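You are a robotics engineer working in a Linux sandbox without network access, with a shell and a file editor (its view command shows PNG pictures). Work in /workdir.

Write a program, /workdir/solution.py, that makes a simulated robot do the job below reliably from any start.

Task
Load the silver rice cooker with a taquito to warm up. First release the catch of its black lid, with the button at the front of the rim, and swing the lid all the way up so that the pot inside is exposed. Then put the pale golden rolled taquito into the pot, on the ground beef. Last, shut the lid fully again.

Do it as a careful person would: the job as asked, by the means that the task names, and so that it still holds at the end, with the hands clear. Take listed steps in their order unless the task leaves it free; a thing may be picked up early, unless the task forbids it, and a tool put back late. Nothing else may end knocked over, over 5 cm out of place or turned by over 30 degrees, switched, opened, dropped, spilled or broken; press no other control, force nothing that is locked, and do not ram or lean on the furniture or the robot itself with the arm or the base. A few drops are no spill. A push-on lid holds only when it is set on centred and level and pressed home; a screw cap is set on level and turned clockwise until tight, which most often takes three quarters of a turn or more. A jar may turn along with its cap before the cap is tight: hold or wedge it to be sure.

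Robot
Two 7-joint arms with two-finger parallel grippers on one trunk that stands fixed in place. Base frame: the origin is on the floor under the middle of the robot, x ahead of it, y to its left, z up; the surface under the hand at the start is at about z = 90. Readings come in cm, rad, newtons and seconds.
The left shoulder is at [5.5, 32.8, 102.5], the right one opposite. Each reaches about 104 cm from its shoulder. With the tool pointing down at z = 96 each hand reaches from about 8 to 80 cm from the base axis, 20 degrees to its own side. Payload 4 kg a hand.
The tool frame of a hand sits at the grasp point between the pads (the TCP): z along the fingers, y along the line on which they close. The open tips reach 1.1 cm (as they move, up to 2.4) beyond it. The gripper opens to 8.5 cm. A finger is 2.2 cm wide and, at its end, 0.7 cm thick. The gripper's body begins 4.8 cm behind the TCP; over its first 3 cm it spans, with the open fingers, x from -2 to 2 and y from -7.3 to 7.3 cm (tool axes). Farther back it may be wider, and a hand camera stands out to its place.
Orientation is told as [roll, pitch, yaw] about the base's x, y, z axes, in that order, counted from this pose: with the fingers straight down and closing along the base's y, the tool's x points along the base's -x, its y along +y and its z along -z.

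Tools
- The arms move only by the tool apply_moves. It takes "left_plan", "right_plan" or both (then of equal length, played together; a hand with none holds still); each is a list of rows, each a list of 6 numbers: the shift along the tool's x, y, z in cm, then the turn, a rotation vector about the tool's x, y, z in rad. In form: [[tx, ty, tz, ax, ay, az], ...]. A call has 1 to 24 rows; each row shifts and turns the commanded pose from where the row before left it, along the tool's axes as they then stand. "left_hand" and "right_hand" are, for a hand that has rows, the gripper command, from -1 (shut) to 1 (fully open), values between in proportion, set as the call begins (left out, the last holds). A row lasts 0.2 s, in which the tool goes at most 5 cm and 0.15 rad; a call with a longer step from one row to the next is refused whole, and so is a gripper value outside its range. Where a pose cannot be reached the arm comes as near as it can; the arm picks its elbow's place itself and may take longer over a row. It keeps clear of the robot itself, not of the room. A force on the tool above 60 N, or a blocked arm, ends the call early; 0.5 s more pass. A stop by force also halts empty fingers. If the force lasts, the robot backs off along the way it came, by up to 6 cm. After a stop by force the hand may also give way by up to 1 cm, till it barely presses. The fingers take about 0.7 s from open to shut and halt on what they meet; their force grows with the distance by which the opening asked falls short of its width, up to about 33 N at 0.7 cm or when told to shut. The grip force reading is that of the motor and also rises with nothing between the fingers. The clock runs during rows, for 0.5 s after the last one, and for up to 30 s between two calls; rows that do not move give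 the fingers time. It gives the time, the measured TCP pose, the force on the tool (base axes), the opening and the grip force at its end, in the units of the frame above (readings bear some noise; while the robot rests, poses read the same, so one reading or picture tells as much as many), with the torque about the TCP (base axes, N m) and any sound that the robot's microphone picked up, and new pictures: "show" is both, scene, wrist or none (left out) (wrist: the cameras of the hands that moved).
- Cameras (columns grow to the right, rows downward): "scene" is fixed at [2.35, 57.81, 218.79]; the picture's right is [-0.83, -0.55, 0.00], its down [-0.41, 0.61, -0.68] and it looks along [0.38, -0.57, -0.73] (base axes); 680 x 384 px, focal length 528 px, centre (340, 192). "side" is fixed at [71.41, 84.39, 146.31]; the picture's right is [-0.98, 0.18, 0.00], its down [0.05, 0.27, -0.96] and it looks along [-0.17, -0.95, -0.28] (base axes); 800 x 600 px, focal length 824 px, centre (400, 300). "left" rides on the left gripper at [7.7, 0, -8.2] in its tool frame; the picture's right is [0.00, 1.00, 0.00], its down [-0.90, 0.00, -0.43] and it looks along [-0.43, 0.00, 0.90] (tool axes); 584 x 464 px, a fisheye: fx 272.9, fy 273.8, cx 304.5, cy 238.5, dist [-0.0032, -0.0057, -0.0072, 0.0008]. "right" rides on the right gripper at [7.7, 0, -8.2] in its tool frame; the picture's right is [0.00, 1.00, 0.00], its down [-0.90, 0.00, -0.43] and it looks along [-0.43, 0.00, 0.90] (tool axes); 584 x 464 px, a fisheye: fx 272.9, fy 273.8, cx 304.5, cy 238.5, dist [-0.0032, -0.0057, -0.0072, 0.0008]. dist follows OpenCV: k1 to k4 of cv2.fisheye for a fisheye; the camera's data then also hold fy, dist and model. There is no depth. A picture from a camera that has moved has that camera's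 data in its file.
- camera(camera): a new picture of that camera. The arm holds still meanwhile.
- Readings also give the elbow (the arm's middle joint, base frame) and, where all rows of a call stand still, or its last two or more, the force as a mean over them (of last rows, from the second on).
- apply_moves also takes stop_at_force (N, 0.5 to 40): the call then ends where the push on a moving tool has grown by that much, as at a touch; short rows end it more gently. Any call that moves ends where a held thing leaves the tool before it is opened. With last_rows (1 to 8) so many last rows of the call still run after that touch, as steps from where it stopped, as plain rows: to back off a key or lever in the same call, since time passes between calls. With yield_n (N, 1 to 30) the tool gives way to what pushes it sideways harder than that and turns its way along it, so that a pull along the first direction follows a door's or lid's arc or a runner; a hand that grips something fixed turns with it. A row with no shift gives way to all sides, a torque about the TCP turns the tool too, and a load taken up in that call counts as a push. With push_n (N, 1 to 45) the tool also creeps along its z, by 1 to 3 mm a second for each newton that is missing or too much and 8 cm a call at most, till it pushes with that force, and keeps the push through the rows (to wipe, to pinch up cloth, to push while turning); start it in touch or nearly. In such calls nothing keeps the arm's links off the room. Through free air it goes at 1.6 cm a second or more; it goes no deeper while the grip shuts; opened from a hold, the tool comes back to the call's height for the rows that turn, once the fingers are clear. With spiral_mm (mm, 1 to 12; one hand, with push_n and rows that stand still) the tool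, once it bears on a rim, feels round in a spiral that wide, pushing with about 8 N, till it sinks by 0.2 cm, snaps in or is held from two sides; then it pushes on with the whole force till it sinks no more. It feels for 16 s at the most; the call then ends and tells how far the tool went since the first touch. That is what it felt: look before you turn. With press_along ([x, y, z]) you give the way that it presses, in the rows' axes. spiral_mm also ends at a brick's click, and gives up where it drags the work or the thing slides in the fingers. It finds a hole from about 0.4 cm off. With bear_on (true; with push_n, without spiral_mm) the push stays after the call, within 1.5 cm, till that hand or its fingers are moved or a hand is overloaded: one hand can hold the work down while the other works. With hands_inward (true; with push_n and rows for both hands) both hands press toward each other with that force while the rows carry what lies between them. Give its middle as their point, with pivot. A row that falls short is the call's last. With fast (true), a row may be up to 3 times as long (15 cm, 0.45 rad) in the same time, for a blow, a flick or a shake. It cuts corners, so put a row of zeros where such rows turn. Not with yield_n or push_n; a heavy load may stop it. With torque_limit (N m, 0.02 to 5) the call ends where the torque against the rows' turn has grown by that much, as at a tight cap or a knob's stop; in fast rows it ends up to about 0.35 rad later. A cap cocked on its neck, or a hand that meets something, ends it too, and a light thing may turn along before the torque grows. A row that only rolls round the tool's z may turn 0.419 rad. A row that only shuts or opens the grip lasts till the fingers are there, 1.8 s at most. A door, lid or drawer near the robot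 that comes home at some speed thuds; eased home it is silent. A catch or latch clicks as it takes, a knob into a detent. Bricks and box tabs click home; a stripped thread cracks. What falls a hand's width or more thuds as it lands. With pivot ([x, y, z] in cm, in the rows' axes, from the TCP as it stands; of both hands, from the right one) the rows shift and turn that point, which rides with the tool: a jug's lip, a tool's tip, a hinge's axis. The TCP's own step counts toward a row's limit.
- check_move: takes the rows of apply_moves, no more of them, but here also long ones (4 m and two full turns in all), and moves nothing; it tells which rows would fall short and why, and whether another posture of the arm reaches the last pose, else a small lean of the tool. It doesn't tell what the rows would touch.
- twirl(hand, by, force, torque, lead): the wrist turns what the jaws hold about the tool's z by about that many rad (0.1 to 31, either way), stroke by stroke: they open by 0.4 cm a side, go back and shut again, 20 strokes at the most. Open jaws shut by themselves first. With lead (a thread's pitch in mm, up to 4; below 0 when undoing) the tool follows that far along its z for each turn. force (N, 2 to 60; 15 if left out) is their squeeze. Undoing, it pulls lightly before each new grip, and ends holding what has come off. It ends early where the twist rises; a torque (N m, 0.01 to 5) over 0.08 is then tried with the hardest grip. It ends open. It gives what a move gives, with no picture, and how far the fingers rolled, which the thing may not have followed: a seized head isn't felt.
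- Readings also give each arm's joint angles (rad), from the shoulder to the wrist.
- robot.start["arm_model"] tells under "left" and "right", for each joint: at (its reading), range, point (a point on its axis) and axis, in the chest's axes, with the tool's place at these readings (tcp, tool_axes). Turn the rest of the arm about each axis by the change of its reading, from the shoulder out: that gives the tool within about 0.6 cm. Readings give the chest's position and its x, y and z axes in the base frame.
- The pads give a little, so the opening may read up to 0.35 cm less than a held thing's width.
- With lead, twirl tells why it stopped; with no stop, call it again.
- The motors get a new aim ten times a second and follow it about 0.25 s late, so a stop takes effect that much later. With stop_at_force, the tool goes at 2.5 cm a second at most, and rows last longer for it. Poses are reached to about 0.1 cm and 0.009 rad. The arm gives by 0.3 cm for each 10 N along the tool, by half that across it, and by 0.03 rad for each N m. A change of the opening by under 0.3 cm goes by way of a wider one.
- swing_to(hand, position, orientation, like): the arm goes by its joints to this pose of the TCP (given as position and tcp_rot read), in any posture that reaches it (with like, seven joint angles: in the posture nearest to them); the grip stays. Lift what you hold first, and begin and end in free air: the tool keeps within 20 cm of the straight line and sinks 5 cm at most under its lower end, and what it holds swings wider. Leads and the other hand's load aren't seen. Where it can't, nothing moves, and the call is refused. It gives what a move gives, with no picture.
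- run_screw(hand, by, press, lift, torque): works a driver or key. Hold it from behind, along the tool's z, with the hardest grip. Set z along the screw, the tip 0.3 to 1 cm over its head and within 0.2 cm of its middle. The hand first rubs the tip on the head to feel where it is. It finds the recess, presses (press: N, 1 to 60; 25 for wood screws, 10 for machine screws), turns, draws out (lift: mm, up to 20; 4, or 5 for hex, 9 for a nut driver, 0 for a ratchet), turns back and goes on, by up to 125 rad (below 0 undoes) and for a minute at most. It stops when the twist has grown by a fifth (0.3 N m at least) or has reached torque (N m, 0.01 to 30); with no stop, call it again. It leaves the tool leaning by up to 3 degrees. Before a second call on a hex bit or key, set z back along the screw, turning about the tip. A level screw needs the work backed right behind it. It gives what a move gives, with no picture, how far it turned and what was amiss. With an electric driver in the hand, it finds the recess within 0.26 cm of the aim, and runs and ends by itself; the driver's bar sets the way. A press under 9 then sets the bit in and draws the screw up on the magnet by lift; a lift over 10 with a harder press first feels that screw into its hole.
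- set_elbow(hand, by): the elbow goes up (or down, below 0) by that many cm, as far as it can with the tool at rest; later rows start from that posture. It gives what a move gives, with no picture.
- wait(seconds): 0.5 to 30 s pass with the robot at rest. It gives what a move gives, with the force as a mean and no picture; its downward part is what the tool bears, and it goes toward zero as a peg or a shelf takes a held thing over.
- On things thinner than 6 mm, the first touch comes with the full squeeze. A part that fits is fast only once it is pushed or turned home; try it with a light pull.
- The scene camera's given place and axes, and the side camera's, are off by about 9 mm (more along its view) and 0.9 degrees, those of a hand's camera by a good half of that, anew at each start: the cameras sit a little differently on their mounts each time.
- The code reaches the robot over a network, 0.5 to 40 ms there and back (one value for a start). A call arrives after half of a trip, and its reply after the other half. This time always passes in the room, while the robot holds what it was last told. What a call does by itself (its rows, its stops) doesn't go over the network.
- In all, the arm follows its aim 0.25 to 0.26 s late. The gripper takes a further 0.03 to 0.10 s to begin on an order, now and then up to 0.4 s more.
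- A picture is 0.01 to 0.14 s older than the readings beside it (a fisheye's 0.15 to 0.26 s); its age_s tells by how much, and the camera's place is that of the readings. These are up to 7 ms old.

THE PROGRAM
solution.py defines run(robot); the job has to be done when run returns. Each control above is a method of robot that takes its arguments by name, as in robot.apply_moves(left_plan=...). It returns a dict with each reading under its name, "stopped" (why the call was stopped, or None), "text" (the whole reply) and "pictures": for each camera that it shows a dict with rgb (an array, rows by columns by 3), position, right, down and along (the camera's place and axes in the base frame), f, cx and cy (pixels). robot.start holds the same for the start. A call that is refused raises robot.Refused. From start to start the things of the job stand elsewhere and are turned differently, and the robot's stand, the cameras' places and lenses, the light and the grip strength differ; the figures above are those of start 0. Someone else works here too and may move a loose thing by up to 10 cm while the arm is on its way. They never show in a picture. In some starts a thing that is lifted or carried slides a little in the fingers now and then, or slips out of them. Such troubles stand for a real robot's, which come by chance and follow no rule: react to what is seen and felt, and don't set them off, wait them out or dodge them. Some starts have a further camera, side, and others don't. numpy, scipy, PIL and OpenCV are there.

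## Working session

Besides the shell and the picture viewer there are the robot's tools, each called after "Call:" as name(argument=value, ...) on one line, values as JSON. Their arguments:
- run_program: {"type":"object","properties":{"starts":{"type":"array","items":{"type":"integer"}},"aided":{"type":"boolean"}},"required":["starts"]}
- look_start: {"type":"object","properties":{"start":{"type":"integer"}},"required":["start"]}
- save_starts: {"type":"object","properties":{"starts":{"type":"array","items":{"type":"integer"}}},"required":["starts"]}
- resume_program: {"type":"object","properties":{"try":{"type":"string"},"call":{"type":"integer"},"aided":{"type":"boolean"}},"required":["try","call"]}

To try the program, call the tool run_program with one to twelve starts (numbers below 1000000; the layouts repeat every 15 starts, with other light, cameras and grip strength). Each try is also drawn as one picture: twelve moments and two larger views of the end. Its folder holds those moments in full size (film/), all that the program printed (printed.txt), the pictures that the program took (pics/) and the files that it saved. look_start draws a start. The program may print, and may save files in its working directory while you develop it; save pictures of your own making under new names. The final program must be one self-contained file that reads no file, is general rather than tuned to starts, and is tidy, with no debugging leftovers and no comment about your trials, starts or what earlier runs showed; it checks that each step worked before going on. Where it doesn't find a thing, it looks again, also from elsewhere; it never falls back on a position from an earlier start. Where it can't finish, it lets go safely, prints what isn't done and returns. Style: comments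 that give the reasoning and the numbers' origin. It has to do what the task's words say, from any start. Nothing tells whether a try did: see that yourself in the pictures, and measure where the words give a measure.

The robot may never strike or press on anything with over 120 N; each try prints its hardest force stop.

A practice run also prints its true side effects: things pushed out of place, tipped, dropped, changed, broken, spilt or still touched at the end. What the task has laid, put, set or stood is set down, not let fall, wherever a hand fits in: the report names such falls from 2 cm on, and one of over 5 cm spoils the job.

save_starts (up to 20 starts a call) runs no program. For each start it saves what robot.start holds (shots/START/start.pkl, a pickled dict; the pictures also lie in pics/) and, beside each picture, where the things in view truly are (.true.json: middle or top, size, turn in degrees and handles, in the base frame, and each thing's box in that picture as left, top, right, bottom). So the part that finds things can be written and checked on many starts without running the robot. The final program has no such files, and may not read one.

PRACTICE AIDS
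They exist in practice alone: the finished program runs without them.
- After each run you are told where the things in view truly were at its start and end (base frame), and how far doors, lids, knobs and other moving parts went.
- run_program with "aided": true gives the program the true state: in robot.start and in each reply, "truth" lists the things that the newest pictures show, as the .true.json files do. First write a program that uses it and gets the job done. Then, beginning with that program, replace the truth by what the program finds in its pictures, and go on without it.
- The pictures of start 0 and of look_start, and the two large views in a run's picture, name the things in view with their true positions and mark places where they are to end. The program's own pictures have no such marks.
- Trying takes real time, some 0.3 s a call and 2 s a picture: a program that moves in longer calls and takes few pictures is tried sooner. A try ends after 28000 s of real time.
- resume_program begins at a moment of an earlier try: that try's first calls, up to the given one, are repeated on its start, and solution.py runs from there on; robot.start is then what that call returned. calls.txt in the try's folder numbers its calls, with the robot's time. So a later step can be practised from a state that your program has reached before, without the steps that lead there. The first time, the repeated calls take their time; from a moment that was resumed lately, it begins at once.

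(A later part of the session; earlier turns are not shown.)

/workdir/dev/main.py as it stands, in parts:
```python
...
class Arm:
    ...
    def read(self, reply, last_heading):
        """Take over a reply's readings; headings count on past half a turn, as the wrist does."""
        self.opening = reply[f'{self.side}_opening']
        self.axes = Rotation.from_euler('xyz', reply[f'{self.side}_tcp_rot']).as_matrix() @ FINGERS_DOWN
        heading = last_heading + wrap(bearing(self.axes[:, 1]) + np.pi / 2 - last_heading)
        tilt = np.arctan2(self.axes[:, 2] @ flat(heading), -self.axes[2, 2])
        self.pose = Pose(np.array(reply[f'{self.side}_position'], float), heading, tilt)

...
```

Call:
run_program(starts=[1,2,3,5,6,7,8,9,10,12], aided=true)

```text
start 1: the program ran to its end; ended at 146 s after 85 calls; force stops 0; side effects: rice cooker lid is still touched; picture: runs/018_start1/film.png
truly, at the start (base frame, cm): rice cooker lid middle [72.6, 6.7, 108.1], turned to 1.2 degrees (shut 0.0, open 91.0); taquito middle [30.9, -1.4, 90.9], turned -47.0 degrees; black air fryer plug middle [49.0, -53.8, 106.2], turned -180.0 degrees; cooking spoon middle [60.5, -26.5, 91.5], turned 68.0 degrees; small bowl middle [52.0, 54.5, 92.0], turned -90.0 degrees; lid release button middle [63.5, 13.0, 102.8], slid to -0.0 (shut 0.0, open 0.4); potato wedge bag middle [65.8, 32.1, 92.0]; taco shell middle [55.2, 67.3, 93.2], turned 4.0 degrees
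truly, at the end (base frame, cm): rice cooker lid middle [81.2, 0.8, 116.8], turned to 76.8 degrees (shut 0.0, open 91.0); taquito middle [72.6, 6.9, 102.8], turned -31.0 degrees; inner pot middle [72.5, 6.8, 99.8], turned -125.0 degrees; lid release button middle [63.5, 13.0, 102.8], slid to -0.0 (shut 0.0, open 0.4); orange air fryer timer dial middle [85.3, 18.4, 116.7], turned to 0.0 degrees (shut 0.0, open 240.0); black air fryer heat dial middle [86.1, -31.8, 114.9], turned to 0.0 degrees (shut 0.0, open 240.0); potato wedge bag middle [65.8, 32.1, 92.0]; rice cooker middle [73.0, 6.4, 98.2], turned -125.0 degrees; orange air fryer heat dial middle [82.4, 30.8, 116.7], turned to 0.0 degrees (shut 0.0, open 240.0); black air fryer timer dial middle [86.1, -41.8, 114.9], turned to 0.0 degrees (shut 0.0, open 240.0); orange air fryer basket middle [92.5, 26.6, 100.2], turned -77.0 degrees; small bowl middle [52.0, 54.5, 92.0], turned -90.0 degrees; black air fryer basket middle [96.4, -36.8, 101.7], turned -90.0 degrees; black air fryer middle [101.0, -36.8, 107.6], turned -90.0 degrees; orange air fryer middle [97.7, 27.8, 107.0], turned -77.0 degrees; rice cooker cord middle [99.7, 12.3, 91.9]
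truly, parts that move: rice cooker lid turns from 0 (shut) to 91 (open) degrees: 1.2 at the start, 1.2 to 91 on the way, 76.8 at the end; lid release button slides from 0 (shut) to 4 (open) mm: -0 at the start, -0 to 3.2 on the way, -0 at the end; cook button slides from 0 (shut) to 2 (open) mm: -0 at the start, -0 to -0 on the way, -0 at the end; orange air fryer heat dial turns from 0 (shut) to 240 (open) degrees: 0 at the start, 0 to 0 on the way, 0 at the end; orange air fryer timer dial turns from 0 (shut) to 240 (open) degrees: 0 at the start, 0 to 0 on the way, 0 at the end; warm button slides from 0 (shut) to 2 (open) mm: -0 at the start, -0 to -0 on the way, -0 at the end; black air fryer heat dial turns from 0 (shut) to 240 (open) degrees: 0 at the start, 0 to 0 on the way, 0 at the end; black air fryer timer dial turns from 0 (shut) to 240 (open) degrees: 0 at the start, 0 to 0 on the way, 0 at the end
Done: the taquito lies on the beef and the lid is shut.

start 2: the program ran to its end; ended at 143 s after 86 calls; force stops 0; side effects: rice cooker lid is still touched; picture: runs/018_start2/film.png
truly, at the start (base frame, cm): rice cooker lid middle [77.6, 6.7, 108.1], turned to 1.2 degrees (shut 0.0, open 91.0); taquito middle [42.1, 10.3, 90.9], turned 13.0 degrees; black air fryer plug middle [54.0, -53.8, 106.2], turned -180.0 degrees; cooking spoon middle [65.5, -26.5, 91.5], turned 68.0 degrees; small bowl middle [57.0, 54.5, 92.0], turned -90.0 degrees; lid release button middle [68.5, 13.0, 102.8], slid to -0.0 (shut 0.0, open 0.4); potato wedge bag middle [70.8, 32.1, 92.0]; black air fryer heat dial middle [91.1, -31.8, 114.9], turned to 0.0 degrees (shut 0.0, open 240.0); cook button middle [71.0, -2.1, 96.3], slid to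 -0.0 (shut 0.0, open 0.2); warm button middle [74.3, -3.7, 96.3], slid to -0.0 (shut 0.0, open 0.2); black air fryer timer dial middle [91.1, -41.8, 114.9], turned to 0.0 degrees (shut 0.0, open 240.0); black air fryer cord middle [83.6, -53.2, 91.7]
truly, at the end (base frame, cm): rice cooker lid middle [86.3, 0.8, 116.8], turned to 77.2 degrees (shut 0.0, open 91.0); taquito middle [77.2, 6.8, 102.9], turned -32.0 degrees; inner pot middle [77.5, 6.8, 99.8], turned -125.0 degrees; lid release button middle [68.5, 13.0, 102.8], slid to -0.0 (shut 0.0, open 0.4); orange air fryer timer dial middle [90.3, 18.4, 116.7], turned to 0.0 degrees (shut 0.0, open 240.0); black air fryer heat dial middle [91.1, -31.8, 114.9], turned to 0.0 degrees (shut 0.0, open 240.0); potato wedge bag middle [70.8, 32.1, 92.0]; rice cooker middle [78.0, 6.4, 98.2], turned -125.0 degrees; orange air fryer heat dial middle [87.4, 30.8, 116.7], turned to 0.0 degrees (shut 0.0, open 240.0); black air fryer timer dial middle [91.1, -41.8, 114.9], turned to 0.0 degrees (shut 0.0, open 240.0); orange air fryer basket middle [97.5, 26.6, 100.2], turned -77.0 degrees; black air fryer middle [106.0, -36.8, 107.6], turned -90.0 degrees; black air fryer basket middle [101.4, -36.8, 101.7], turned -90.0 degrees; small bowl middle [57.0, 54.5, 92.0], turned -90.0 degrees; orange air fryer middle [102.7, 27.8, 107.0], turned -77.0 degrees; rice cooker cord middle [104.7, 12.3, 91.9]
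truly, parts that move: rice cooker lid turns from 0 (shut) to 91 (open) degrees: 1.2 at the start, 1.2 to 91 on the way, 77.2 at the end; lid release button slides from 0 (shut) to 4 (open) mm: -0 at the start, -0 to 3.1 on the way, -0 at the end; black air fryer heat dial turns from 0 (shut) to 240 (open) degrees: 0 at the start, 0 to 0 on the way, 0 at the end; cook button slides from 0 (shut) to 2 (open) mm: -0 at the start, -0 to -0 on the way, -0 at the end; warm button slides from 0 (shut) to 2 (open) mm: -0 at the start, -0 to -0 on the way, -0 at the end; black air fryer timer dial turns from 0 (shut) to 240 (open) degrees: 0 at the start, 0 to 0 on the way, 0 at the end; linen drawer slides from 0 (shut) to 340 (open) mm: 0 at the start, 0 to 0 on the way, 0 at the end; orange air fryer heat dial turns from 0 (shut) to 240 (open) degrees: 0 at the start, 0 to 0 on the way, 0 at the end
Done: the taquito lies on the beef and the lid is shut.

start 3: the program ran to its end; ended at 158 s after 102 calls; force stops 0; side effects: rice cooker lid is still touched; picture: runs/018_start3/film.png
truly, at the start (base frame, cm): rice cooker lid middle [72.6, 6.7, 108.1], turned to 1.2 degrees (shut 0.0, open 91.0); taquito middle [43.0, 17.0, 90.9], turned 68.0 degrees; black air fryer plug middle [49.0, -53.8, 106.2], turned -180.0 degrees; cooking spoon middle [60.5, -26.5, 91.5], turned 68.0 degrees; small bowl middle [52.0, 54.5, 92.0], turned -90.0 degrees; lid release button middle [63.5, 13.0, 102.8], slid to -0.0 (shut 0.0, open 0.4); potato wedge bag middle [65.8, 32.1, 92.0]; black air fryer heat dial middle [86.1, -31.8, 114.9], turned to 0.0 degrees (shut 0.0, open 240.0); black air fryer timer dial middle [86.1, -41.8, 114.9], turned to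 0.0 degrees (shut 0.0, open 240.0); cook button middle [66.0, -2.1, 96.3], slid to -0.0 (shut 0.0, open 0.2); warm button middle [69.3, -3.7, 96.3], slid to -0.0 (shut 0.0, open 0.2); black air fryer cord middle [78.6, -53.2, 91.7]; taco shell middle [55.2, 67.3, 93.2], turned 4.0 degrees
truly, at the end (base frame, cm): rice cooker lid middle [81.0, 1.0, 116.8], turned to 75.5 degrees (shut 0.0, open 91.0); taquito middle [72.1, 6.7, 103.1], turned -35.0 degrees; inner pot middle [72.5, 6.8, 99.8], turned -125.0 degrees; lid release button middle [63.5, 13.0, 102.8], slid to -0.0 (shut 0.0, open 0.4); orange air fryer timer dial middle [85.3, 18.4, 116.7], turned to 0.0 degrees (shut 0.0, open 240.0); black air fryer heat dial middle [86.1, -31.8, 114.9], turned to 0.0 degrees (shut 0.0, open 240.0); potato wedge bag middle [65.8, 32.1, 92.0]; rice cooker middle [73.0, 6.4, 98.2], turned -125.0 degrees; orange air fryer heat dial middle [82.4, 30.8, 116.7], turned to 0.0 degrees (shut 0.0, open 240.0); black air fryer timer dial middle [86.1, -41.8, 114.9], turned to 0.0 degrees (shut 0.0, open 240.0); orange air fryer basket middle [92.5, 26.6, 100.2], turned -77.0 degrees; small bowl middle [52.0, 54.5, 92.0], turned -90.0 degrees; black air fryer basket middle [96.4, -36.8, 101.7], turned -90.0 degrees; black air fryer middle [101.0, -36.8, 107.6], turned -90.0 degrees; orange air fryer middle [97.7, 27.8, 107.0], turned -77.0 degrees; rice cooker cord middle [99.7, 12.3, 91.9]
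truly, parts that move: rice cooker lid turns from 0 (shut) to 91 (open) degrees: 1.2 at the start, 1.2 to 91 on the way, 75.5 at the end; lid release button slides from 0 (shut) to 4 (open) mm: -0 at the start, -0 to 3 on the way, -0 at the end; black air fryer heat dial turns from 0 (shut) to 240 (open) degrees: 0 at the start, 0 to 0 on the way, 0 at the end; black air fryer timer dial turns from 0 (shut) to 240 (open) degrees: 0 at the start, 0 to 0 on the way, 0 at the end; cook button slides from 0 (shut) to 2 (open) mm: -0 at the start, -0 to -0 on the way, -0 at the end; warm button slides from 0 (shut) to 2 (open) mm: -0 at the start, -0 to -0 on the way, -0 at the end; orange air fryer heat dial turns from 0 (shut) to 240 (open) degrees: 0 at the start, 0 to 0 on the way, 0 at the end; orange air fryer timer dial turns from 0 (shut) to 240 (open) degrees: 0 at the start, 0 to 0 on the way, 0 at the end
Done: the taquito lies on the beef and the lid is shut.

start 5: the program ran to its end; ended at 144 s after 87 calls; force stops 0; side effects: rice cooker lid is still touched; picture: runs/018_start5/film.png
truly, at the start (base frame, cm): rice cooker lid middle [77.6, 6.7, 108.1], turned to 1.2 degrees (shut 0.0, open 91.0); taquito middle [39.7, 5.4, 90.9], turned 17.0 degrees; black air fryer plug middle [54.0, -53.8, 106.2], turned -180.0 degrees; cooking spoon middle [65.5, -26.5, 91.5], turned 68.0 degrees; small bowl middle [57.0, 54.5, 92.0], turned -90.0 degrees; lid release button middle [68.5, 13.0, 102.8], slid to -0.0 (shut 0.0, open 0.4); potato wedge bag middle [70.8, 32.1, 92.0]
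truly, at the end (base frame, cm): rice cooker lid middle [86.2, 0.8, 116.8], turned to 77.1 degrees (shut 0.0, open 91.0); taquito middle [77.7, 7.3, 103.2], turned -31.0 degrees; inner pot middle [77.5, 6.8, 99.8], turned -124.0 degrees; lid release button middle [68.5, 13.0, 102.8], slid to -0.0 (shut 0.0, open 0.4); orange air fryer timer dial middle [90.3, 18.4, 116.7], turned to 0.0 degrees (shut 0.0, open 240.0); black air fryer heat dial middle [91.1, -31.8, 114.9], turned to 0.0 degrees (shut 0.0, open 240.0); potato wedge bag middle [70.8, 32.1, 92.0]; rice cooker middle [78.0, 6.4, 98.2], turned -125.0 degrees; orange air fryer heat dial middle [87.4, 30.8, 116.7], turned to 0.0 degrees (shut 0.0, open 240.0); black air fryer timer dial middle [91.1, -41.8, 114.9], turned to 0.0 degrees (shut 0.0, open 240.0); orange air fryer basket middle [97.5, 26.6, 100.2], turned -77.0 degrees; small bowl middle [57.0, 54.5, 92.0], turned -90.0 degrees; black air fryer middle [106.0, -36.8, 107.6], turned -90.0 degrees; black air fryer basket middle [101.4, -36.8, 101.7], turned -90.0 degrees; orange air fryer middle [102.7, 27.8, 107.0], turned -77.0 degrees; rice cooker cord middle [104.7, 12.3, 91.9]
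truly, parts that move: rice cooker lid turns from 0 (shut) to 91 (open) degrees: 1.2 at the start, 1.2 to 91 on the way, 77.1 at the end; lid release button slides from 0 (shut) to 4 (open) mm: -0 at the start, -0 to 3.1 on the way, -0 at the end; cook button slides from 0 (shut) to 2 (open) mm: -0 at the start, -0 to -0 on the way, -0 at the end; warm button slides from 0 (shut) to 2 (open) mm: -0 at the start, -0 to -0 on the way, -0 at the end; orange air fryer heat dial turns from 0 (shut) to 240 (open) degrees: 0 at the start, 0 to 0 on the way, 0 at the end; orange air fryer timer dial turns from 0 (shut) to 240 (open) degrees: 0 at the start, 0 to 0 on the way, 0 at the end; black air fryer heat dial turns from 0 (shut) to 240 (open) degrees: 0 at the start, 0 to 0 on the way, 0 at the end; black air fryer timer dial turns from 0 (shut) to 240 (open) degrees: 0 at the start, 0 to 0 on the way, 0 at the end
Done: the taquito lies on the beef and the lid is shut.

start 6: the program ran to its end; ended at 148 s after 98 calls; force stops 0; side effects: rice cooker lid is still touched; picture: runs/018_start6/film.png
truly, at the start (base frame, cm): rice cooker lid middle [77.6, 6.7, 108.1], turned to 1.2 degrees (shut 0.0, open 91.0); taquito middle [50.8, 15.2, 90.9], turned 117.0 degrees; black air fryer plug middle [54.0, -53.8, 106.2], turned -180.0 degrees; cooking spoon middle [65.5, -26.5, 91.5], turned 68.0 degrees; small bowl middle [57.0, 54.5, 92.0], turned -90.0 degrees; lid release button middle [68.5, 13.0, 102.8], slid to -0.0 (shut 0.0, open 0.4); potato wedge bag middle [70.8, 32.1, 92.0]
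truly, at the end (base frame, cm): rice cooker lid middle [86.3, 0.8, 116.8], turned to 77.4 degrees (shut 0.0, open 91.0); taquito middle [77.3, 6.7, 103.2], turned 145.0 degrees; inner pot middle [77.5, 6.8, 99.8], turned -125.0 degrees; lid release button middle [68.5, 13.0, 102.8], slid to -0.0 (shut 0.0, open 0.4); orange air fryer timer dial middle [90.3, 18.4, 116.7], turned to 0.0 degrees (shut 0.0, open 240.0); black air fryer heat dial middle [91.1, -31.8, 114.9], turned to 0.0 degrees (shut 0.0, open 240.0); warm button middle [74.3, -3.7, 96.3], slid to -0.0 (shut 0.0, open 0.2); potato wedge bag middle [70.8, 32.1, 92.0]; cook button middle [71.0, -2.1, 96.3], slid to -0.0 (shut 0.0, open 0.2); rice cooker middle [78.0, 6.4, 98.2], turned -125.0 degrees; orange air fryer heat dial middle [87.4, 30.8, 116.7], turned to 0.0 degrees (shut 0.0, open 240.0); black air fryer timer dial middle [91.1, -41.8, 114.9], turned to 0.0 degrees (shut 0.0, open 240.0); orange air fryer basket middle [97.5, 26.6, 100.2], turned -77.0 degrees; small bowl middle [57.0, 54.5, 92.0], turned -90.0 degrees; black air fryer middle [106.0, -36.8, 107.6], turned -90.0 degrees; black air fryer basket middle [101.4, -36.8, 101.7], turned -90.0 degrees
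truly, parts that move: rice cooker lid turns from 0 (shut) to 91 (open) degrees: 1.2 at the start, 1.2 to 91 on the way, 77.4 at the end; lid release button slides from 0 (shut) to 4 (open) mm: -0 at the start, -0 to 2.9 on the way, -0 at the end; cook button slides from 0 (shut) to 2 (open) mm: -0 at the start, -0 to -0 on the way, -0 at the end; warm button slides from 0 (shut) to 2 (open) mm: -0 at the start, -0 to -0 on the way, -0 at the end; orange air fryer heat dial turns from 0 (shut) to 240 (open) degrees: 0 at the start, 0 to 0 on the way, 0 at the end; orange air fryer timer dial turns from 0 (shut) to 240 (open) degrees: 0 at the start, 0 to 0 on the way, 0 at the end; black air fryer heat dial turns from 0 (shut) to 240 (open) degrees: 0 at the start, 0 to 0 on the way, 0 at the end; black air fryer timer dial turns from 0 (shut) to 240 (open) degrees: 0 at the start, 0 to 0 on the way, 0 at the end
Done: the taquito lies on the beef and the lid is shut.

start 7: the program ran to its end; ended at 152 s after 90 calls; force stops 0; side effects: rice cooker lid is still touched; picture: runs/018_start7/film.png
truly, at the start (base frame, cm): rice cooker lid middle [82.6, 6.7, 108.1], turned to 1.2 degrees (shut 0.0, open 91.0); taquito middle [54.3, 15.5, 90.9], turned 70.0 degrees; black air fryer plug middle [59.0, -53.8, 106.2], turned -180.0 degrees; cooking spoon middle [70.5, -26.5, 91.5], turned 68.0 degrees; small bowl middle [62.0, 54.5, 92.0], turned -90.0 degrees; lid release button middle [73.5, 13.0, 102.8], slid to -0.0 (shut 0.0, open 0.4); potato wedge bag middle [75.8, 32.1, 92.0]
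truly, at the end (base frame, cm): rice cooker lid middle [91.2, 0.8, 116.8], turned to 76.7 degrees (shut 0.0, open 91.0); taquito middle [82.4, 6.6, 103.1], turned -34.0 degrees; inner pot middle [82.5, 6.8, 99.8], turned -124.0 degrees; lid release button middle [73.5, 13.0, 102.8], slid to -0.0 (shut 0.0, open 0.4); orange air fryer timer dial middle [95.3, 18.4, 116.7], turned to 0.0 degrees (shut 0.0, open 240.0); black air fryer heat dial middle [96.1, -31.8, 114.9], turned to 0.0 degrees (shut 0.0, open 240.0); potato wedge bag middle [75.8, 32.1, 92.0]; rice cooker middle [83.0, 6.4, 98.2], turned -125.0 degrees; orange air fryer heat dial middle [92.4, 30.8, 116.7], turned to 0.0 degrees (shut 0.0, open 240.0); black air fryer timer dial middle [96.1, -41.8, 114.9], turned to 0.0 degrees (shut 0.0, open 240.0); orange air fryer basket middle [102.5, 26.6, 100.2], turned -77.0 degrees; black air fryer middle [111.0, -36.8, 107.6], turned -90.0 degrees; black air fryer basket middle [106.4, -36.8, 101.7], turned -90.0 degrees; small bowl middle [62.0, 54.5, 92.0], turned -90.0 degrees; orange air fryer middle [107.7, 27.8, 107.0], turned -77.0 degrees; rice cooker cord middle [109.7, 12.3, 91.9]
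truly, parts that move: rice cooker lid turns from 0 (shut) to 91 (open) degrees: 1.2 at the start, 1.2 to 91 on the way, 76.7 at the end; lid release button slides from 0 (shut) to 4 (open) mm: -0 at the start, -0 to 2.9 on the way, -0 at the end; cook button slides from 0 (shut) to 2 (open) mm: -0 at the start, -0 to -0 on the way, -0 at the end; warm button slides from 0 (shut) to 2 (open) mm: -0 at the start, -0 to -0 on the way, -0 at the end; orange air fryer heat dial turns from 0 (shut) to 240 (open) degrees: 0 at the start, 0 to 0 on the way, 0 at the end; orange air fryer timer dial turns from 0 (shut) to 240 (open) degrees: 0 at the start, 0 to 0 on the way, 0 at the end; black air fryer heat dial turns from 0 (shut) to 240 (open) degrees: 0 at the start, 0 to 0 on the way, 0 at the end; black air fryer timer dial turns from 0 (shut) to 240 (open) degrees: 0 at the start, 0 to 0 on the way, 0 at the end
Done: the taquito lies on the beef and the lid is shut.

start 8: the program ran to its end; ended at 180 s after 117 calls; force stops 0; side effects: rice cooker lid is still touched; picture: runs/018_start8/film.png
truly, at the start (base frame, cm): rice cooker lid middle [82.6, 6.7, 108.1], turned to 1.2 degrees (shut 0.0, open 91.0); taquito middle [41.7, -8.8, 90.9], turned -6.0 degrees; black air fryer plug middle [59.0, -53.8, 106.2], turned -180.0 degrees; cooking spoon middle [70.5, -26.5, 91.5], turned 68.0 degrees; small bowl middle [62.0, 54.5, 92.0], turned -90.0 degrees; packet drawer middle [49.6, -33.9, 74.2], slid to 0.0 (shut 0.0, open 34.0); lid release button middle [73.5, 13.0, 102.8], slid to -0.0 (shut 0.0, open 0.4); potato wedge bag middle [75.8, 32.1, 92.0]
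truly, at the end (base frame, cm): rice cooker lid middle [91.1, 0.9, 116.8], turned to 75.9 degrees (shut 0.0, open 91.0); taquito middle [83.5, 9.3, 103.1], turned -36.0 degrees; inner pot middle [82.5, 6.8, 99.8], turned -124.0 degrees; lid release button middle [73.5, 13.0, 102.8], slid to -0.0 (shut 0.0, open 0.4); orange air fryer timer dial middle [95.3, 18.4, 116.7], turned to 0.0 degrees (shut 0.0, open 240.0); black air fryer heat dial middle [96.1, -31.8, 114.9], turned to 0.0 degrees (shut 0.0, open 240.0); potato wedge bag middle [75.8, 32.1, 92.0]; rice cooker middle [83.0, 6.4, 98.2], turned -124.0 degrees; orange air fryer heat dial middle [92.4, 30.8, 116.7], turned to 0.0 degrees (shut 0.0, open 240.0); black air fryer timer dial middle [96.1, -41.8, 114.9], turned to 0.0 degrees (shut 0.0, open 240.0); small bowl middle [62.0, 54.5, 92.0], turned -90.0 degrees; orange air fryer basket middle [102.5, 26.6, 100.2], turned -77.0 degrees; black air fryer basket middle [106.4, -36.8, 101.7], turned -90.0 degrees; black air fryer middle [111.0, -36.8, 107.6], turned -90.0 degrees; orange air fryer middle [107.7, 27.8, 107.0], turned -77.0 degrees; rice cooker cord middle [109.7, 12.3, 91.9]
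truly, parts that move: rice cooker lid turns from 0 (shut) to 91 (open) degrees: 1.2 at the start, 1.2 to 91 on the way, 75.9 at the end; packet drawer slides from 0 (shut) to 340 (open) mm: 0 at the start, 0 to 0 on the way, 0 at the end; lid release button slides from 0 (shut) to 4 (open) mm: -0 at the start, -0 to 3.2 on the way, -0 at the end; linen drawer slides from 0 (shut) to 340 (open) mm: 0 at the start, 0 to 0 on the way, 0 at the end; cook button slides from 0 (shut) to 2 (open) mm: -0 at the start, -0 to -0 on the way, -0 at the end; warm button slides from 0 (shut) to 2 (open) mm: -0 at the start, -0 to -0 on the way, -0 at the end; orange air fryer heat dial turns from 0 (shut) to 240 (open) degrees: 0 at the start, 0 to 0 on the way, 0 at the end; orange air fryer timer dial turns from 0 (shut) to 240 (open) degrees: 0 at the start, 0 to 0 on the way, 0 at the end
The taquito slipped out of the fingers; looking for it.
Done: the taquito lies on the beef and the lid is shut.

start 9: the program ran to its end; ended at 143 s after 87 calls; force stops 0; side effects: rice cooker lid is still touched; picture: runs/018_start9/film.png
truly, at the start (base frame, cm): rice cooker lid middle [72.6, 11.7, 108.1], turned to 1.2 degrees (shut 0.0, open 91.0); taquito middle [27.1, -0.4, 90.9], turned 106.0 degrees; black air fryer plug middle [49.0, -48.8, 106.2], turned -180.0 degrees; cooking spoon middle [60.5, -21.5, 91.5], turned 68.0 degrees; lid release button middle [63.5, 18.0, 102.8], slid to -0.0 (shut 0.0, open 0.4); potato wedge bag middle [65.8, 37.1, 92.0]; small bowl middle [52.0, 59.5, 92.0], turned -90.0 degrees; packet drawer middle [39.6, -28.9, 74.2], slid to 0.0 (shut 0.0, open 34.0); linen drawer middle [39.6, 13.4, 74.2], slid to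 0.0 (shut 0.0, open 34.0); rice cooker middle [73.0, 11.4, 98.2], turned -124.0 degrees
truly, at the end (base frame, cm): rice cooker lid middle [81.2, 5.8, 116.8], turned to 76.8 degrees (shut 0.0, open 91.0); taquito middle [71.0, 9.7, 94.9], turned 145.0 degrees; inner pot middle [72.5, 11.8, 99.8], turned -124.0 degrees; lid release button middle [63.5, 18.0, 102.8], slid to -0.0 (shut 0.0, open 0.4); orange air fryer timer dial middle [85.3, 23.4, 116.7], turned to 0.0 degrees (shut 0.0, open 240.0); black air fryer heat dial middle [86.1, -26.8, 114.9], turned to 0.0 degrees (shut 0.0, open 240.0); potato wedge bag middle [65.8, 37.1, 92.0]; rice cooker middle [73.0, 11.4, 98.2], turned -125.0 degrees; orange air fryer heat dial middle [82.4, 35.8, 116.7], turned to 0.0 degrees (shut 0.0, open 240.0); black air fryer timer dial middle [86.1, -36.8, 114.9], turned to 0.0 degrees (shut 0.0, open 240.0); orange air fryer basket middle [92.5, 31.6, 100.2], turned -77.0 degrees; small bowl middle [52.0, 59.5, 92.0], turned -90.0 degrees; black air fryer middle [101.0, -31.8, 107.6], turned -90.0 degrees; black air fryer basket middle [96.4, -31.8, 101.7], turned -90.0 degrees; orange air fryer middle [97.7, 32.8, 107.0], turned -77.0 degrees; rice cooker cord middle [99.7, 17.3, 91.9]
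truly, parts that move: rice cooker lid turns from 0 (shut) to 91 (open) degrees: 1.2 at the start, 1.2 to 91 on the way, 76.8 at the end; lid release button slides from 0 (shut) to 4 (open) mm: -0 at the start, -0 to 3 on the way, -0 at the end; packet drawer slides from 0 (shut) to 340 (open) mm: 0 at the start, 0 to 0 on the way, 0 at the end; linen drawer slides from 0 (shut) to 340 (open) mm: 0 at the start, 0 to 0 on the way, 0 at the end; orange air fryer timer dial turns from 0 (shut) to 240 (open) degrees: 0 at the start, 0 to 0 on the way, 0 at the end; orange air fryer heat dial turns from 0 (shut) to 240 (open) degrees: 0 at the start, 0 to 0 on the way, 0 at the end; cook button slides from 0 (shut) to 2 (open) mm: -0 at the start, -0 to -0 on the way, -0 at the end; warm button slides from 0 (shut) to 2 (open) mm: -0 at the start, -0 to -0 on the way, -0 at the end
Done: the taquito lies on the beef and the lid is shut.

start 10: the program ran to its end; ended at 159 s after 98 calls; force stops 0; side effects: rice cooker lid is still touched; picture: runs/018_start10/film.png
truly, at the start (base frame, cm): rice cooker lid middle [82.6, 1.7, 108.1], turned to 1.2 degrees (shut 0.0, open 91.0); taquito middle [54.8, 5.7, 90.9], turned -161.0 degrees; inner pot middle [82.5, 1.8, 99.8], turned -124.0 degrees; black air fryer plug middle [59.0, -58.8, 106.2], turned -180.0 degrees; small bowl middle [62.0, 49.5, 92.0], turned -90.0 degrees; cooking spoon middle [70.5, -31.5, 91.5], turned 68.0 degrees; potato wedge bag middle [75.8, 27.1, 92.0]; taco shell middle [65.2, 62.3, 93.2], turned 4.0 degrees
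truly, at the end (base frame, cm): rice cooker lid middle [91.3, -4.3, 116.8], turned to 77.5 degrees (shut 0.0, open 91.0); taquito middle [82.4, 1.9, 103.0], turned 170.0 degrees; inner pot middle [82.5, 1.8, 99.8], turned -124.0 degrees; lid release button middle [73.5, 8.0, 102.8], slid to -0.0 (shut 0.0, open 0.4); orange air fryer timer dial middle [95.3, 13.4, 116.7], turned to 0.0 degrees (shut 0.0, open 240.0); black air fryer heat dial middle [96.1, -36.8, 114.9], turned to 0.0 degrees (shut 0.0, open 240.0); potato wedge bag middle [75.8, 27.1, 92.0]; rice cooker middle [83.0, 1.4, 98.2], turned -125.0 degrees; orange air fryer heat dial middle [92.4, 25.8, 116.7], turned to 0.0 degrees (shut 0.0, open 240.0); black air fryer timer dial middle [96.1, -46.8, 114.9], turned to 0.0 degrees (shut 0.0, open 240.0); orange air fryer basket middle [102.5, 21.6, 100.2], turned -77.0 degrees; black air fryer middle [111.0, -41.8, 107.6], turned -90.0 degrees; black air fryer basket middle [106.4, -41.8, 101.7], turned -90.0 degrees; small bowl middle [62.0, 49.5, 92.0], turned -90.0 degrees; orange air fryer middle [107.7, 22.8, 107.0], turned -77.0 degrees; rice cooker cord middle [109.7, 7.3, 91.9]
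truly, parts that move: rice cooker lid turns from 0 (shut) to 91 (open) degrees: 1.2 at the start, 1.2 to 91 on the way, 77.5 at the end; lid release button slides from 0 (shut) to 4 (open) mm: -0 at the start, -0 to 3.2 on the way, -0 at the end; cook button slides from 0 (shut) to 2 (open) mm: -0 at the start, -0 to -0 on the way, -0 at the end; orange air fryer heat dial turns from 0 (shut) to 240 (open) degrees: 0 at the start, 0 to 0 on the way, 0 at the end; orange air fryer timer dial turns from 0 (shut) to 240 (open) degrees: 0 at the start, 0 to 0 on the way, 0 at the end; warm button slides from 0 (shut) to 2 (open) mm: -0 at the start, -0 to -0 on the way, -0 at the end; black air fryer heat dial turns from 0 (shut) to 240 (open) degrees: 0 at the start, 0 to 0 on the way, 0 at the end; black air fryer timer dial turns from 0 (shut) to 240 (open) degrees: 0 at the start, 0 to 0 on the way, 0 at the end
Done: the taquito lies on the beef and the lid is shut.

start 12: the program ran to its end; ended at 163 s after 108 calls; force stops 0; side effects: rice cooker lid is still touched; picture: runs/018_start12/film.png
truly, at the start (base frame, cm): rice cooker lid middle [72.6, 11.7, 108.1], turned to 1.2 degrees (shut 0.0, open 91.0); taquito middle [37.1, 11.7, 90.9], turned -82.0 degrees; black air fryer plug middle [49.0, -48.8, 106.2], turned -180.0 degrees; cooking spoon middle [60.5, -21.5, 91.5], turned 68.0 degrees; lid release button middle [63.5, 18.0, 102.8], slid to -0.0 (shut 0.0, open 0.4); potato wedge bag middle [65.8, 37.1, 92.0]; small bowl middle [52.0, 59.5, 92.0], turned -90.0 degrees; rice cooker middle [73.0, 11.4, 98.2], turned -124.0 degrees
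truly, at the end (base frame, cm): rice cooker lid middle [81.1, 5.9, 116.8], turned to 76.4 degrees (shut 0.0, open 91.0); taquito middle [72.8, 12.1, 103.1], turned -61.0 degrees; inner pot middle [72.5, 11.8, 99.8], turned -124.0 degrees; lid release button middle [63.5, 18.0, 102.8], slid to -0.0 (shut 0.0, open 0.4); orange air fryer timer dial middle [85.3, 23.4, 116.7], turned to 0.0 degrees (shut 0.0, open 240.0); black air fryer heat dial middle [86.1, -26.8, 114.9], turned to 0.0 degrees (shut 0.0, open 240.0); potato wedge bag middle [65.8, 37.1, 92.0]; rice cooker middle [73.0, 11.4, 98.2], turned -125.0 degrees; orange air fryer heat dial middle [82.4, 35.8, 116.7], turned to 0.0 degrees (shut 0.0, open 240.0); black air fryer timer dial middle [86.1, -36.8, 114.9], turned to 0.0 degrees (shut 0.0, open 240.0); small bowl middle [52.0, 59.5, 92.0], turned -90.0 degrees; orange air fryer basket middle [92.5, 31.6, 100.2], turned -77.0 degrees; black air fryer basket middle [96.4, -31.8, 101.7], turned -90.0 degrees; black air fryer middle [101.0, -31.8, 107.6], turned -90.0 degrees; orange air fryer middle [97.7, 32.8, 107.0], turned -77.0 degrees; rice cooker cord middle [99.7, 17.3, 91.9]
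truly, parts that move: rice cooker lid turns from 0 (shut) to 91 (open) degrees: 1.2 at the start, 1.2 to 91 on the way, 76.4 at the end; lid release button slides from 0 (shut) to 4 (open) mm: -0 at the start, -0 to 3 on the way, -0 at the end; orange air fryer timer dial turns from 0 (shut) to 240 (open) degrees: 0 at the start, 0 to 0 on the way, 0 at the end; orange air fryer heat dial turns from 0 (shut) to 240 (open) degrees: 0 at the start, 0 to 0 on the way, 0 at the end; cook button slides from 0 (shut) to 2 (open) mm: -0 at the start, -0 to -0 on the way, -0 at the end; warm button slides from 0 (shut) to 2 (open) mm: -0 at the start, -0 to -0 on the way, -0 at the end; black air fryer heat dial turns from 0 (shut) to 240 (open) degrees: 0 at the start, 0 to 0 on the way, 0 at the end; black air fryer timer dial turns from 0 (shut) to 240 (open) degrees: 0 at the start, 0 to 0 on the way, 0 at the end
The taquito slipped out of the fingers; looking for it.
Done: the taquito lies on the beef and the lid is shut.
```

```bash
cd /workdir; cat > dev/sink.py <<'E'
import sys,glob,re
for d in sorted(glob.glob(f'/workdir/runs/{sys.argv[1]}_start*'),key=lambda s:int(s.split('start')[1])):
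    try: L=open(d+'/log.txt').read().split('\n')
    except OSError: print(d,'no log'); continue
    k=[i for i,l in enumerate(L) if l.startswith('INJ')]
    if not k: print(d,'no INJ'); continue
    out=[]
    for l in L[k[0]:]:
        m=re.search(r', ([\d.]+)\] (\S+) tilt (\S+)',l)
        if m: out.append(f'{m[1]}/{m[3]}')
        elif 'REFUSED' in l: out.append('REF'+l.split()[-1])
        elif 'thud' in l: out.append('THUD')
        elif 'stopped in' in l: out.append('stop@'+l.split(',')[2].split(']')[0].strip())
    print(d.split('/')[-1],L[k[0]],' '.join(out))
E
python3 dev/sink.py 018; cat runs/018_start1/wall.txt | tr -d " '"; echo; cat runs/018_start3/wall.txt | tr -d " '" | tail -c 700
```

```text
018_start1 INJ 1 None 0 0 stop@104.82 103.2/2 103.2/2 103.2/2 103.1/2 103.0/2 103.0/2 102.9/3 102.8/4 102.8/4
018_start2 INJ 2 None 0 0 stop@104.88 103.4/11 103.3/10 103.3/10 103.2/10 103.2/11 103.1/11 103.0/11 103.0/11 102.9/11
018_start3 INJ 3 105.6 0 0 103.8/0 103.5/18 103.5/18 103.5/18 103.4/17 103.4/16 103.3/16 103.2/15 103.2/15 103.1/15
018_start5 INJ 5 105.6 0 0 103.8/0 103.6/5 103.6/6 103.5/7 103.5/8 103.5/9 103.4/10 103.3/11 103.2/13 103.2/15
018_start6 INJ 6 106.2 0 0 104.6/0 103.5/15 103.5/15 103.5/15 103.4/14 103.4/13 103.3/12 103.3/11 103.2/11 103.2/10
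018_start7 INJ 7 106.2 0 0 104.6/1 103.5/12 103.5/12 103.5/12 103.5/13 103.4/13 103.3/12 103.2/11 103.2/11 103.1/11
018_start8 INJ 8 105.6 -3 0 103.9/0 103.6/22 103.6/22 103.6/23 103.5/24 103.4/26 103.4/27 103.3/28 103.2/29 103.1/30
018_start9 INJ 9 105.6 3 0 103.8/0 102.7/77 102.6/77 102.6/77 102.6/75 102.6/74 102.5/73 102.5/73 102.5/72 94.9/0
018_start10 INJ 10 105.6 0 25 103.7/1 103.6/6 103.5/6 103.5/6 103.5/7 103.4/7 103.3/4 103.2/2 103.1/0 103.0/1
018_start12 INJ 12 105.6 0 -25 103.9/0 103.6/11 103.6/11 103.6/11 103.5/17 103.4/18 103.3/19 103.2/19 103.1/19 103.1/19
[(s,8.4,7.8),(s,16.1,7.2),(a,17.8,2.3),(w,18.8,0.8),(a,22.2,2.7),(w,23.2,1.3),(a,24.6,1.3),(w,25.6,0.9),(a,28.0,2.2),(w,29.0,1.2),(a,30.6,1.5),(w,31.7,0.9),(a,34.5,2.8),(w,35.5,1.4),(a,37.7,2.7),(a,40.1,22.1),(a,41.7,8.6),(a,43.3,2.0),(w,44.3,1.1),(a,46.9,2.9),(w,47.9,2.2),(a,51.1,3.0),(w,52.2,0.9),(a,54.2,2.4),(w,55.3,0.9),(a,56.7,1.5),(a,59.1,2.3),(a,59.8,1.7),(a,61.8,2.3),(a,62.9,1.5),(a,64.8,2.8),(w,65.8,1.7),(a,69.0,4.1),(a,72.2,98.5),(w,73.2,60.1),(a,74.8,136.1),(a,75.7,49.5),(a,76.8,71.8),(w,77.8,57.3),(a,79.6,72.9),(w,80.6,49.3),(a,82.2,84.0),(s,89.4,28.5),(a,91.1,2.8),(a,92.4,2.0),(w,93.4,1.4),(a,98.2,256.7),(a,102.2,211.2),(w,103.2,53.1),(a,107.6,222.5),(a,111.6,254.6),(w,112.7,57.0),(a,116.2,175.1),(a,119.5,159.2),(w,120.5,41.5),(a,124.3,207.8),(a,127.6,138.6),(w,128.6,39.8),(a,132.4,138.2),(a,135.9,144.8),(w,136.9,36.4),(a,141.2,133.9),(a,144.7,109.7),(w,145.7,8.1)]
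(a,52.9,1.2),(a,56.6,4.1),(w,57.6,1.8),(a,60.2,2.7),(w,61.2,0.8),(a,63.4,2.2),(w,64.4,0.9),(a,65.3,0.9),(w,66.3,0.8),(a,67.1,0.5),(a,69.7,2.6),(a,70.4,0.7),(a,71.9,1.7),(a,72.8,1.2),(a,76.5,5.7),(w,77.5,1.5),(a,80.0,3.4),(a,80.7,1.5),(a,82.8,21.7),(w,83.8,58.0),(a,85.5,103.1),(a,86.4,99.9),(a,87.5,63.2),(w,88.5,48.9),(a,91.2,137.6),(w,92.2,48.9),(a,93.8,49.4),(s,101.0,7.9),(a,102.7,3.1),(a,104.0,1.6),(w,105.0,1.0),(a,109.1,186.4),(a,113.2,252.0),(w,114.2,51.5),(a,117.7,187.7),(a,121.0,195.9),(w,122.0,63.7),(a,126.3,244.4),(a,129.6,160.7),(w,130.7,49.2),(a,134.2,163.9),(a,138.2,208.3),(w,139.2,18.2),(a,143.5,165.6),(a,147.6,162.6),(w,148.6,40.9),(a,152.9,159.9),(a,156.9,133.5),(w,158.0,29.5)]
```

```bash
cd /workdir; for n in 8 12; do echo == $n; sed -n '/^check/,/^INJ/p' runs/018_start$n/log.txt | cut -c1-165; done; grep -h "front_end" runs/018_start*/log.txt | tr -d '\n'; echo; grep -c "find_taquito None" runs/018_start*/log.txt | tr '\n' ' '
```

```text
== 8
check every row is in reach
pic 8 [ 38.94  -8.86 102.83] -6.05 [41.7, -8.8, 90.9] -6.0 tilt 0
  find_taquito [41.36 -8.75 90.95] 3.02 0.99
pic 9 [38.55 -8.22 96.22] -6.76 [41.7, -8.8, 90.9] -6.0 tilt 0
  find_taquito [41.53 -8.77 90.95] 3.04 1.0
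   apply_moves 62.3 [40.83, -8.7, 92.33] [-0.9, 0.0, 0.6] 5.03 stopped in row 9 (left hand): the force on the tool changed by as much []
   apply_moves 68.0 [53.42, 7.34, 109.57] [0.1, 0.1, -1.2] 1.15 stopped in row 7 (left hand): the held thing left the tool; the comman ['heard: thud']
pic 10 [ 40.25   5.03 121.95] -19.97 [49.5, 0.8, 90.9] -11.0 tilt 0
  find_taquito [49.41  0.83 90.95] 2.95 1.0
check every row is in reach
pic 11 [ 46.64   1.72 102.49] -11.42 [49.5, 0.8, 90.9] -11.0 tilt 0
  find_taquito [49.25  0.87 90.95] 2.93 0.95
pic 12 [46.53  1.29 96.28] -11.76 [54.9, 0.5, 90.9] -11.0 tilt 0
  find_taquito [55.06  0.49 90.95] 2.95 0.66
pic 13 [ 41.59  12.02 117.96] 24.77 [54.9, 0.5, 90.9] -11.0 tilt 0
  find_taquito [54.85  0.59 90.95] 2.95 1.0
check every row is in reach
pic 14 [ 52.48   0.92 102.68] -10.99 [54.9, 0.5, 90.9] -11.0 tilt 0
  find_taquito [54.77  0.59 90.95] 2.95 0.88
pic 15 [52.43  1.16 96.37] -10.99 [54.9, 0.5, 90.9] -11.0 tilt 0
  find_taquito [54.76  0.58 90.95] 2.94 0.93
   apply_moves 91.6 [53.9, 0.81, 92.33] [0.4, -0.5, 1.1] 5.05 stopped in row 10 (left hand): the force on the tool changed by as muc []
pic 16 [ 54.58   8.71 110.5 ] -34.29 [55.5, 8.1, 108.8] -34.0 tilt 1
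  front_end 7.2
  find_cooker 82.55 7.0 -0.56
INJ 8 105.6 -3 0
== 12
check every row is in reach
pic 8 [ 36.63  14.86 102.59] -80.88 [37.1, 11.7, 90.9] -82.0 tilt 0
  find_taquito [37.02 12.03 90.95] 1.73 0.99
pic 9 [36.58 14.84 96.09] -80.94 [37.1, 11.7, 90.9] -82.0 tilt 0
  find_taquito [37.05 11.86 90.95] 1.72 1.0
   apply_moves 55.8 [37.05, 12.5, 92.31] [-0.2, -1.0, 1.0] 5.04 stopped in row 10 (left hand): the force on the tool changed by as muc []
   apply_moves 61.0 [45.02, 13.67, 110.54] [0.7, -0.6, 0.2] 1.71  ['heard: thud']
pic 10 [ 44.98  13.62 110.5 ] -34.3 [45.8, 13.3, 90.9] -28.0 tilt 0
  front_end 3.1
  find_cooker 72.45 11.95 -0.56
   apply_moves 62.9 [45.0, 13.64, 110.51] [-0.2, -0.4, -0.1] 1.13 stopped in row 1 (left hand): the held thing left the tool; the comman []
pic 11 [ 40.06   4.94 122.03] -20.02 [45.8, 13.3, 90.9] -28.0 tilt 0
  find_taquito [45.67 13.41 90.95] 2.65 0.97
check every row is in reach
pic 12 [ 43.19  14.81 102.7 ] -28.18 [45.8, 13.3, 90.9] -28.0 tilt 0
  find_taquito [45.7  13.41 90.95] 2.64 1.0
pic 13 [43.34 14.69 96.1 ] -28.79 [45.8, 13.3, 90.9] -28.0 tilt 0
  find_taquito [45.69 13.44 90.95] 2.64 1.0
   apply_moves 76.9 [45.21, 13.73, 92.32] [0.4, 0.4, 0.3] 5.01 stopped in row 10 (left hand): the force on the tool changed by as muc []
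pic 14 [ 44.83  13.74 110.71] -33.57 [45.5, 13.3, 109.0] -33.0 tilt 1
  front_end 6.9
  find_cooker 72.5 11.95 -0.57
INJ 12 105.6 0 -25
  front_end 6.8  front_end 6.7  front_end 3.1  front_end 6.9  front_end 7.0  front_end 6.8  front_end 6.9  front_end 6.7  front_end 7.1  front_end 7.2  front_end 6.7
runs/018_start1/log.txt:0 runs/018_start10/log.txt:1 runs/018_start12/log.txt:0 runs/018_start2/log.txt:0 runs/018_start3/log.txt:2 runs/018_start5/log.txt:0 runs/018_start6/log.txt:1 runs/018_start7/log.txt:1 runs/018_start8/log.txt:0 runs/018_start9/log.txt:0 
```

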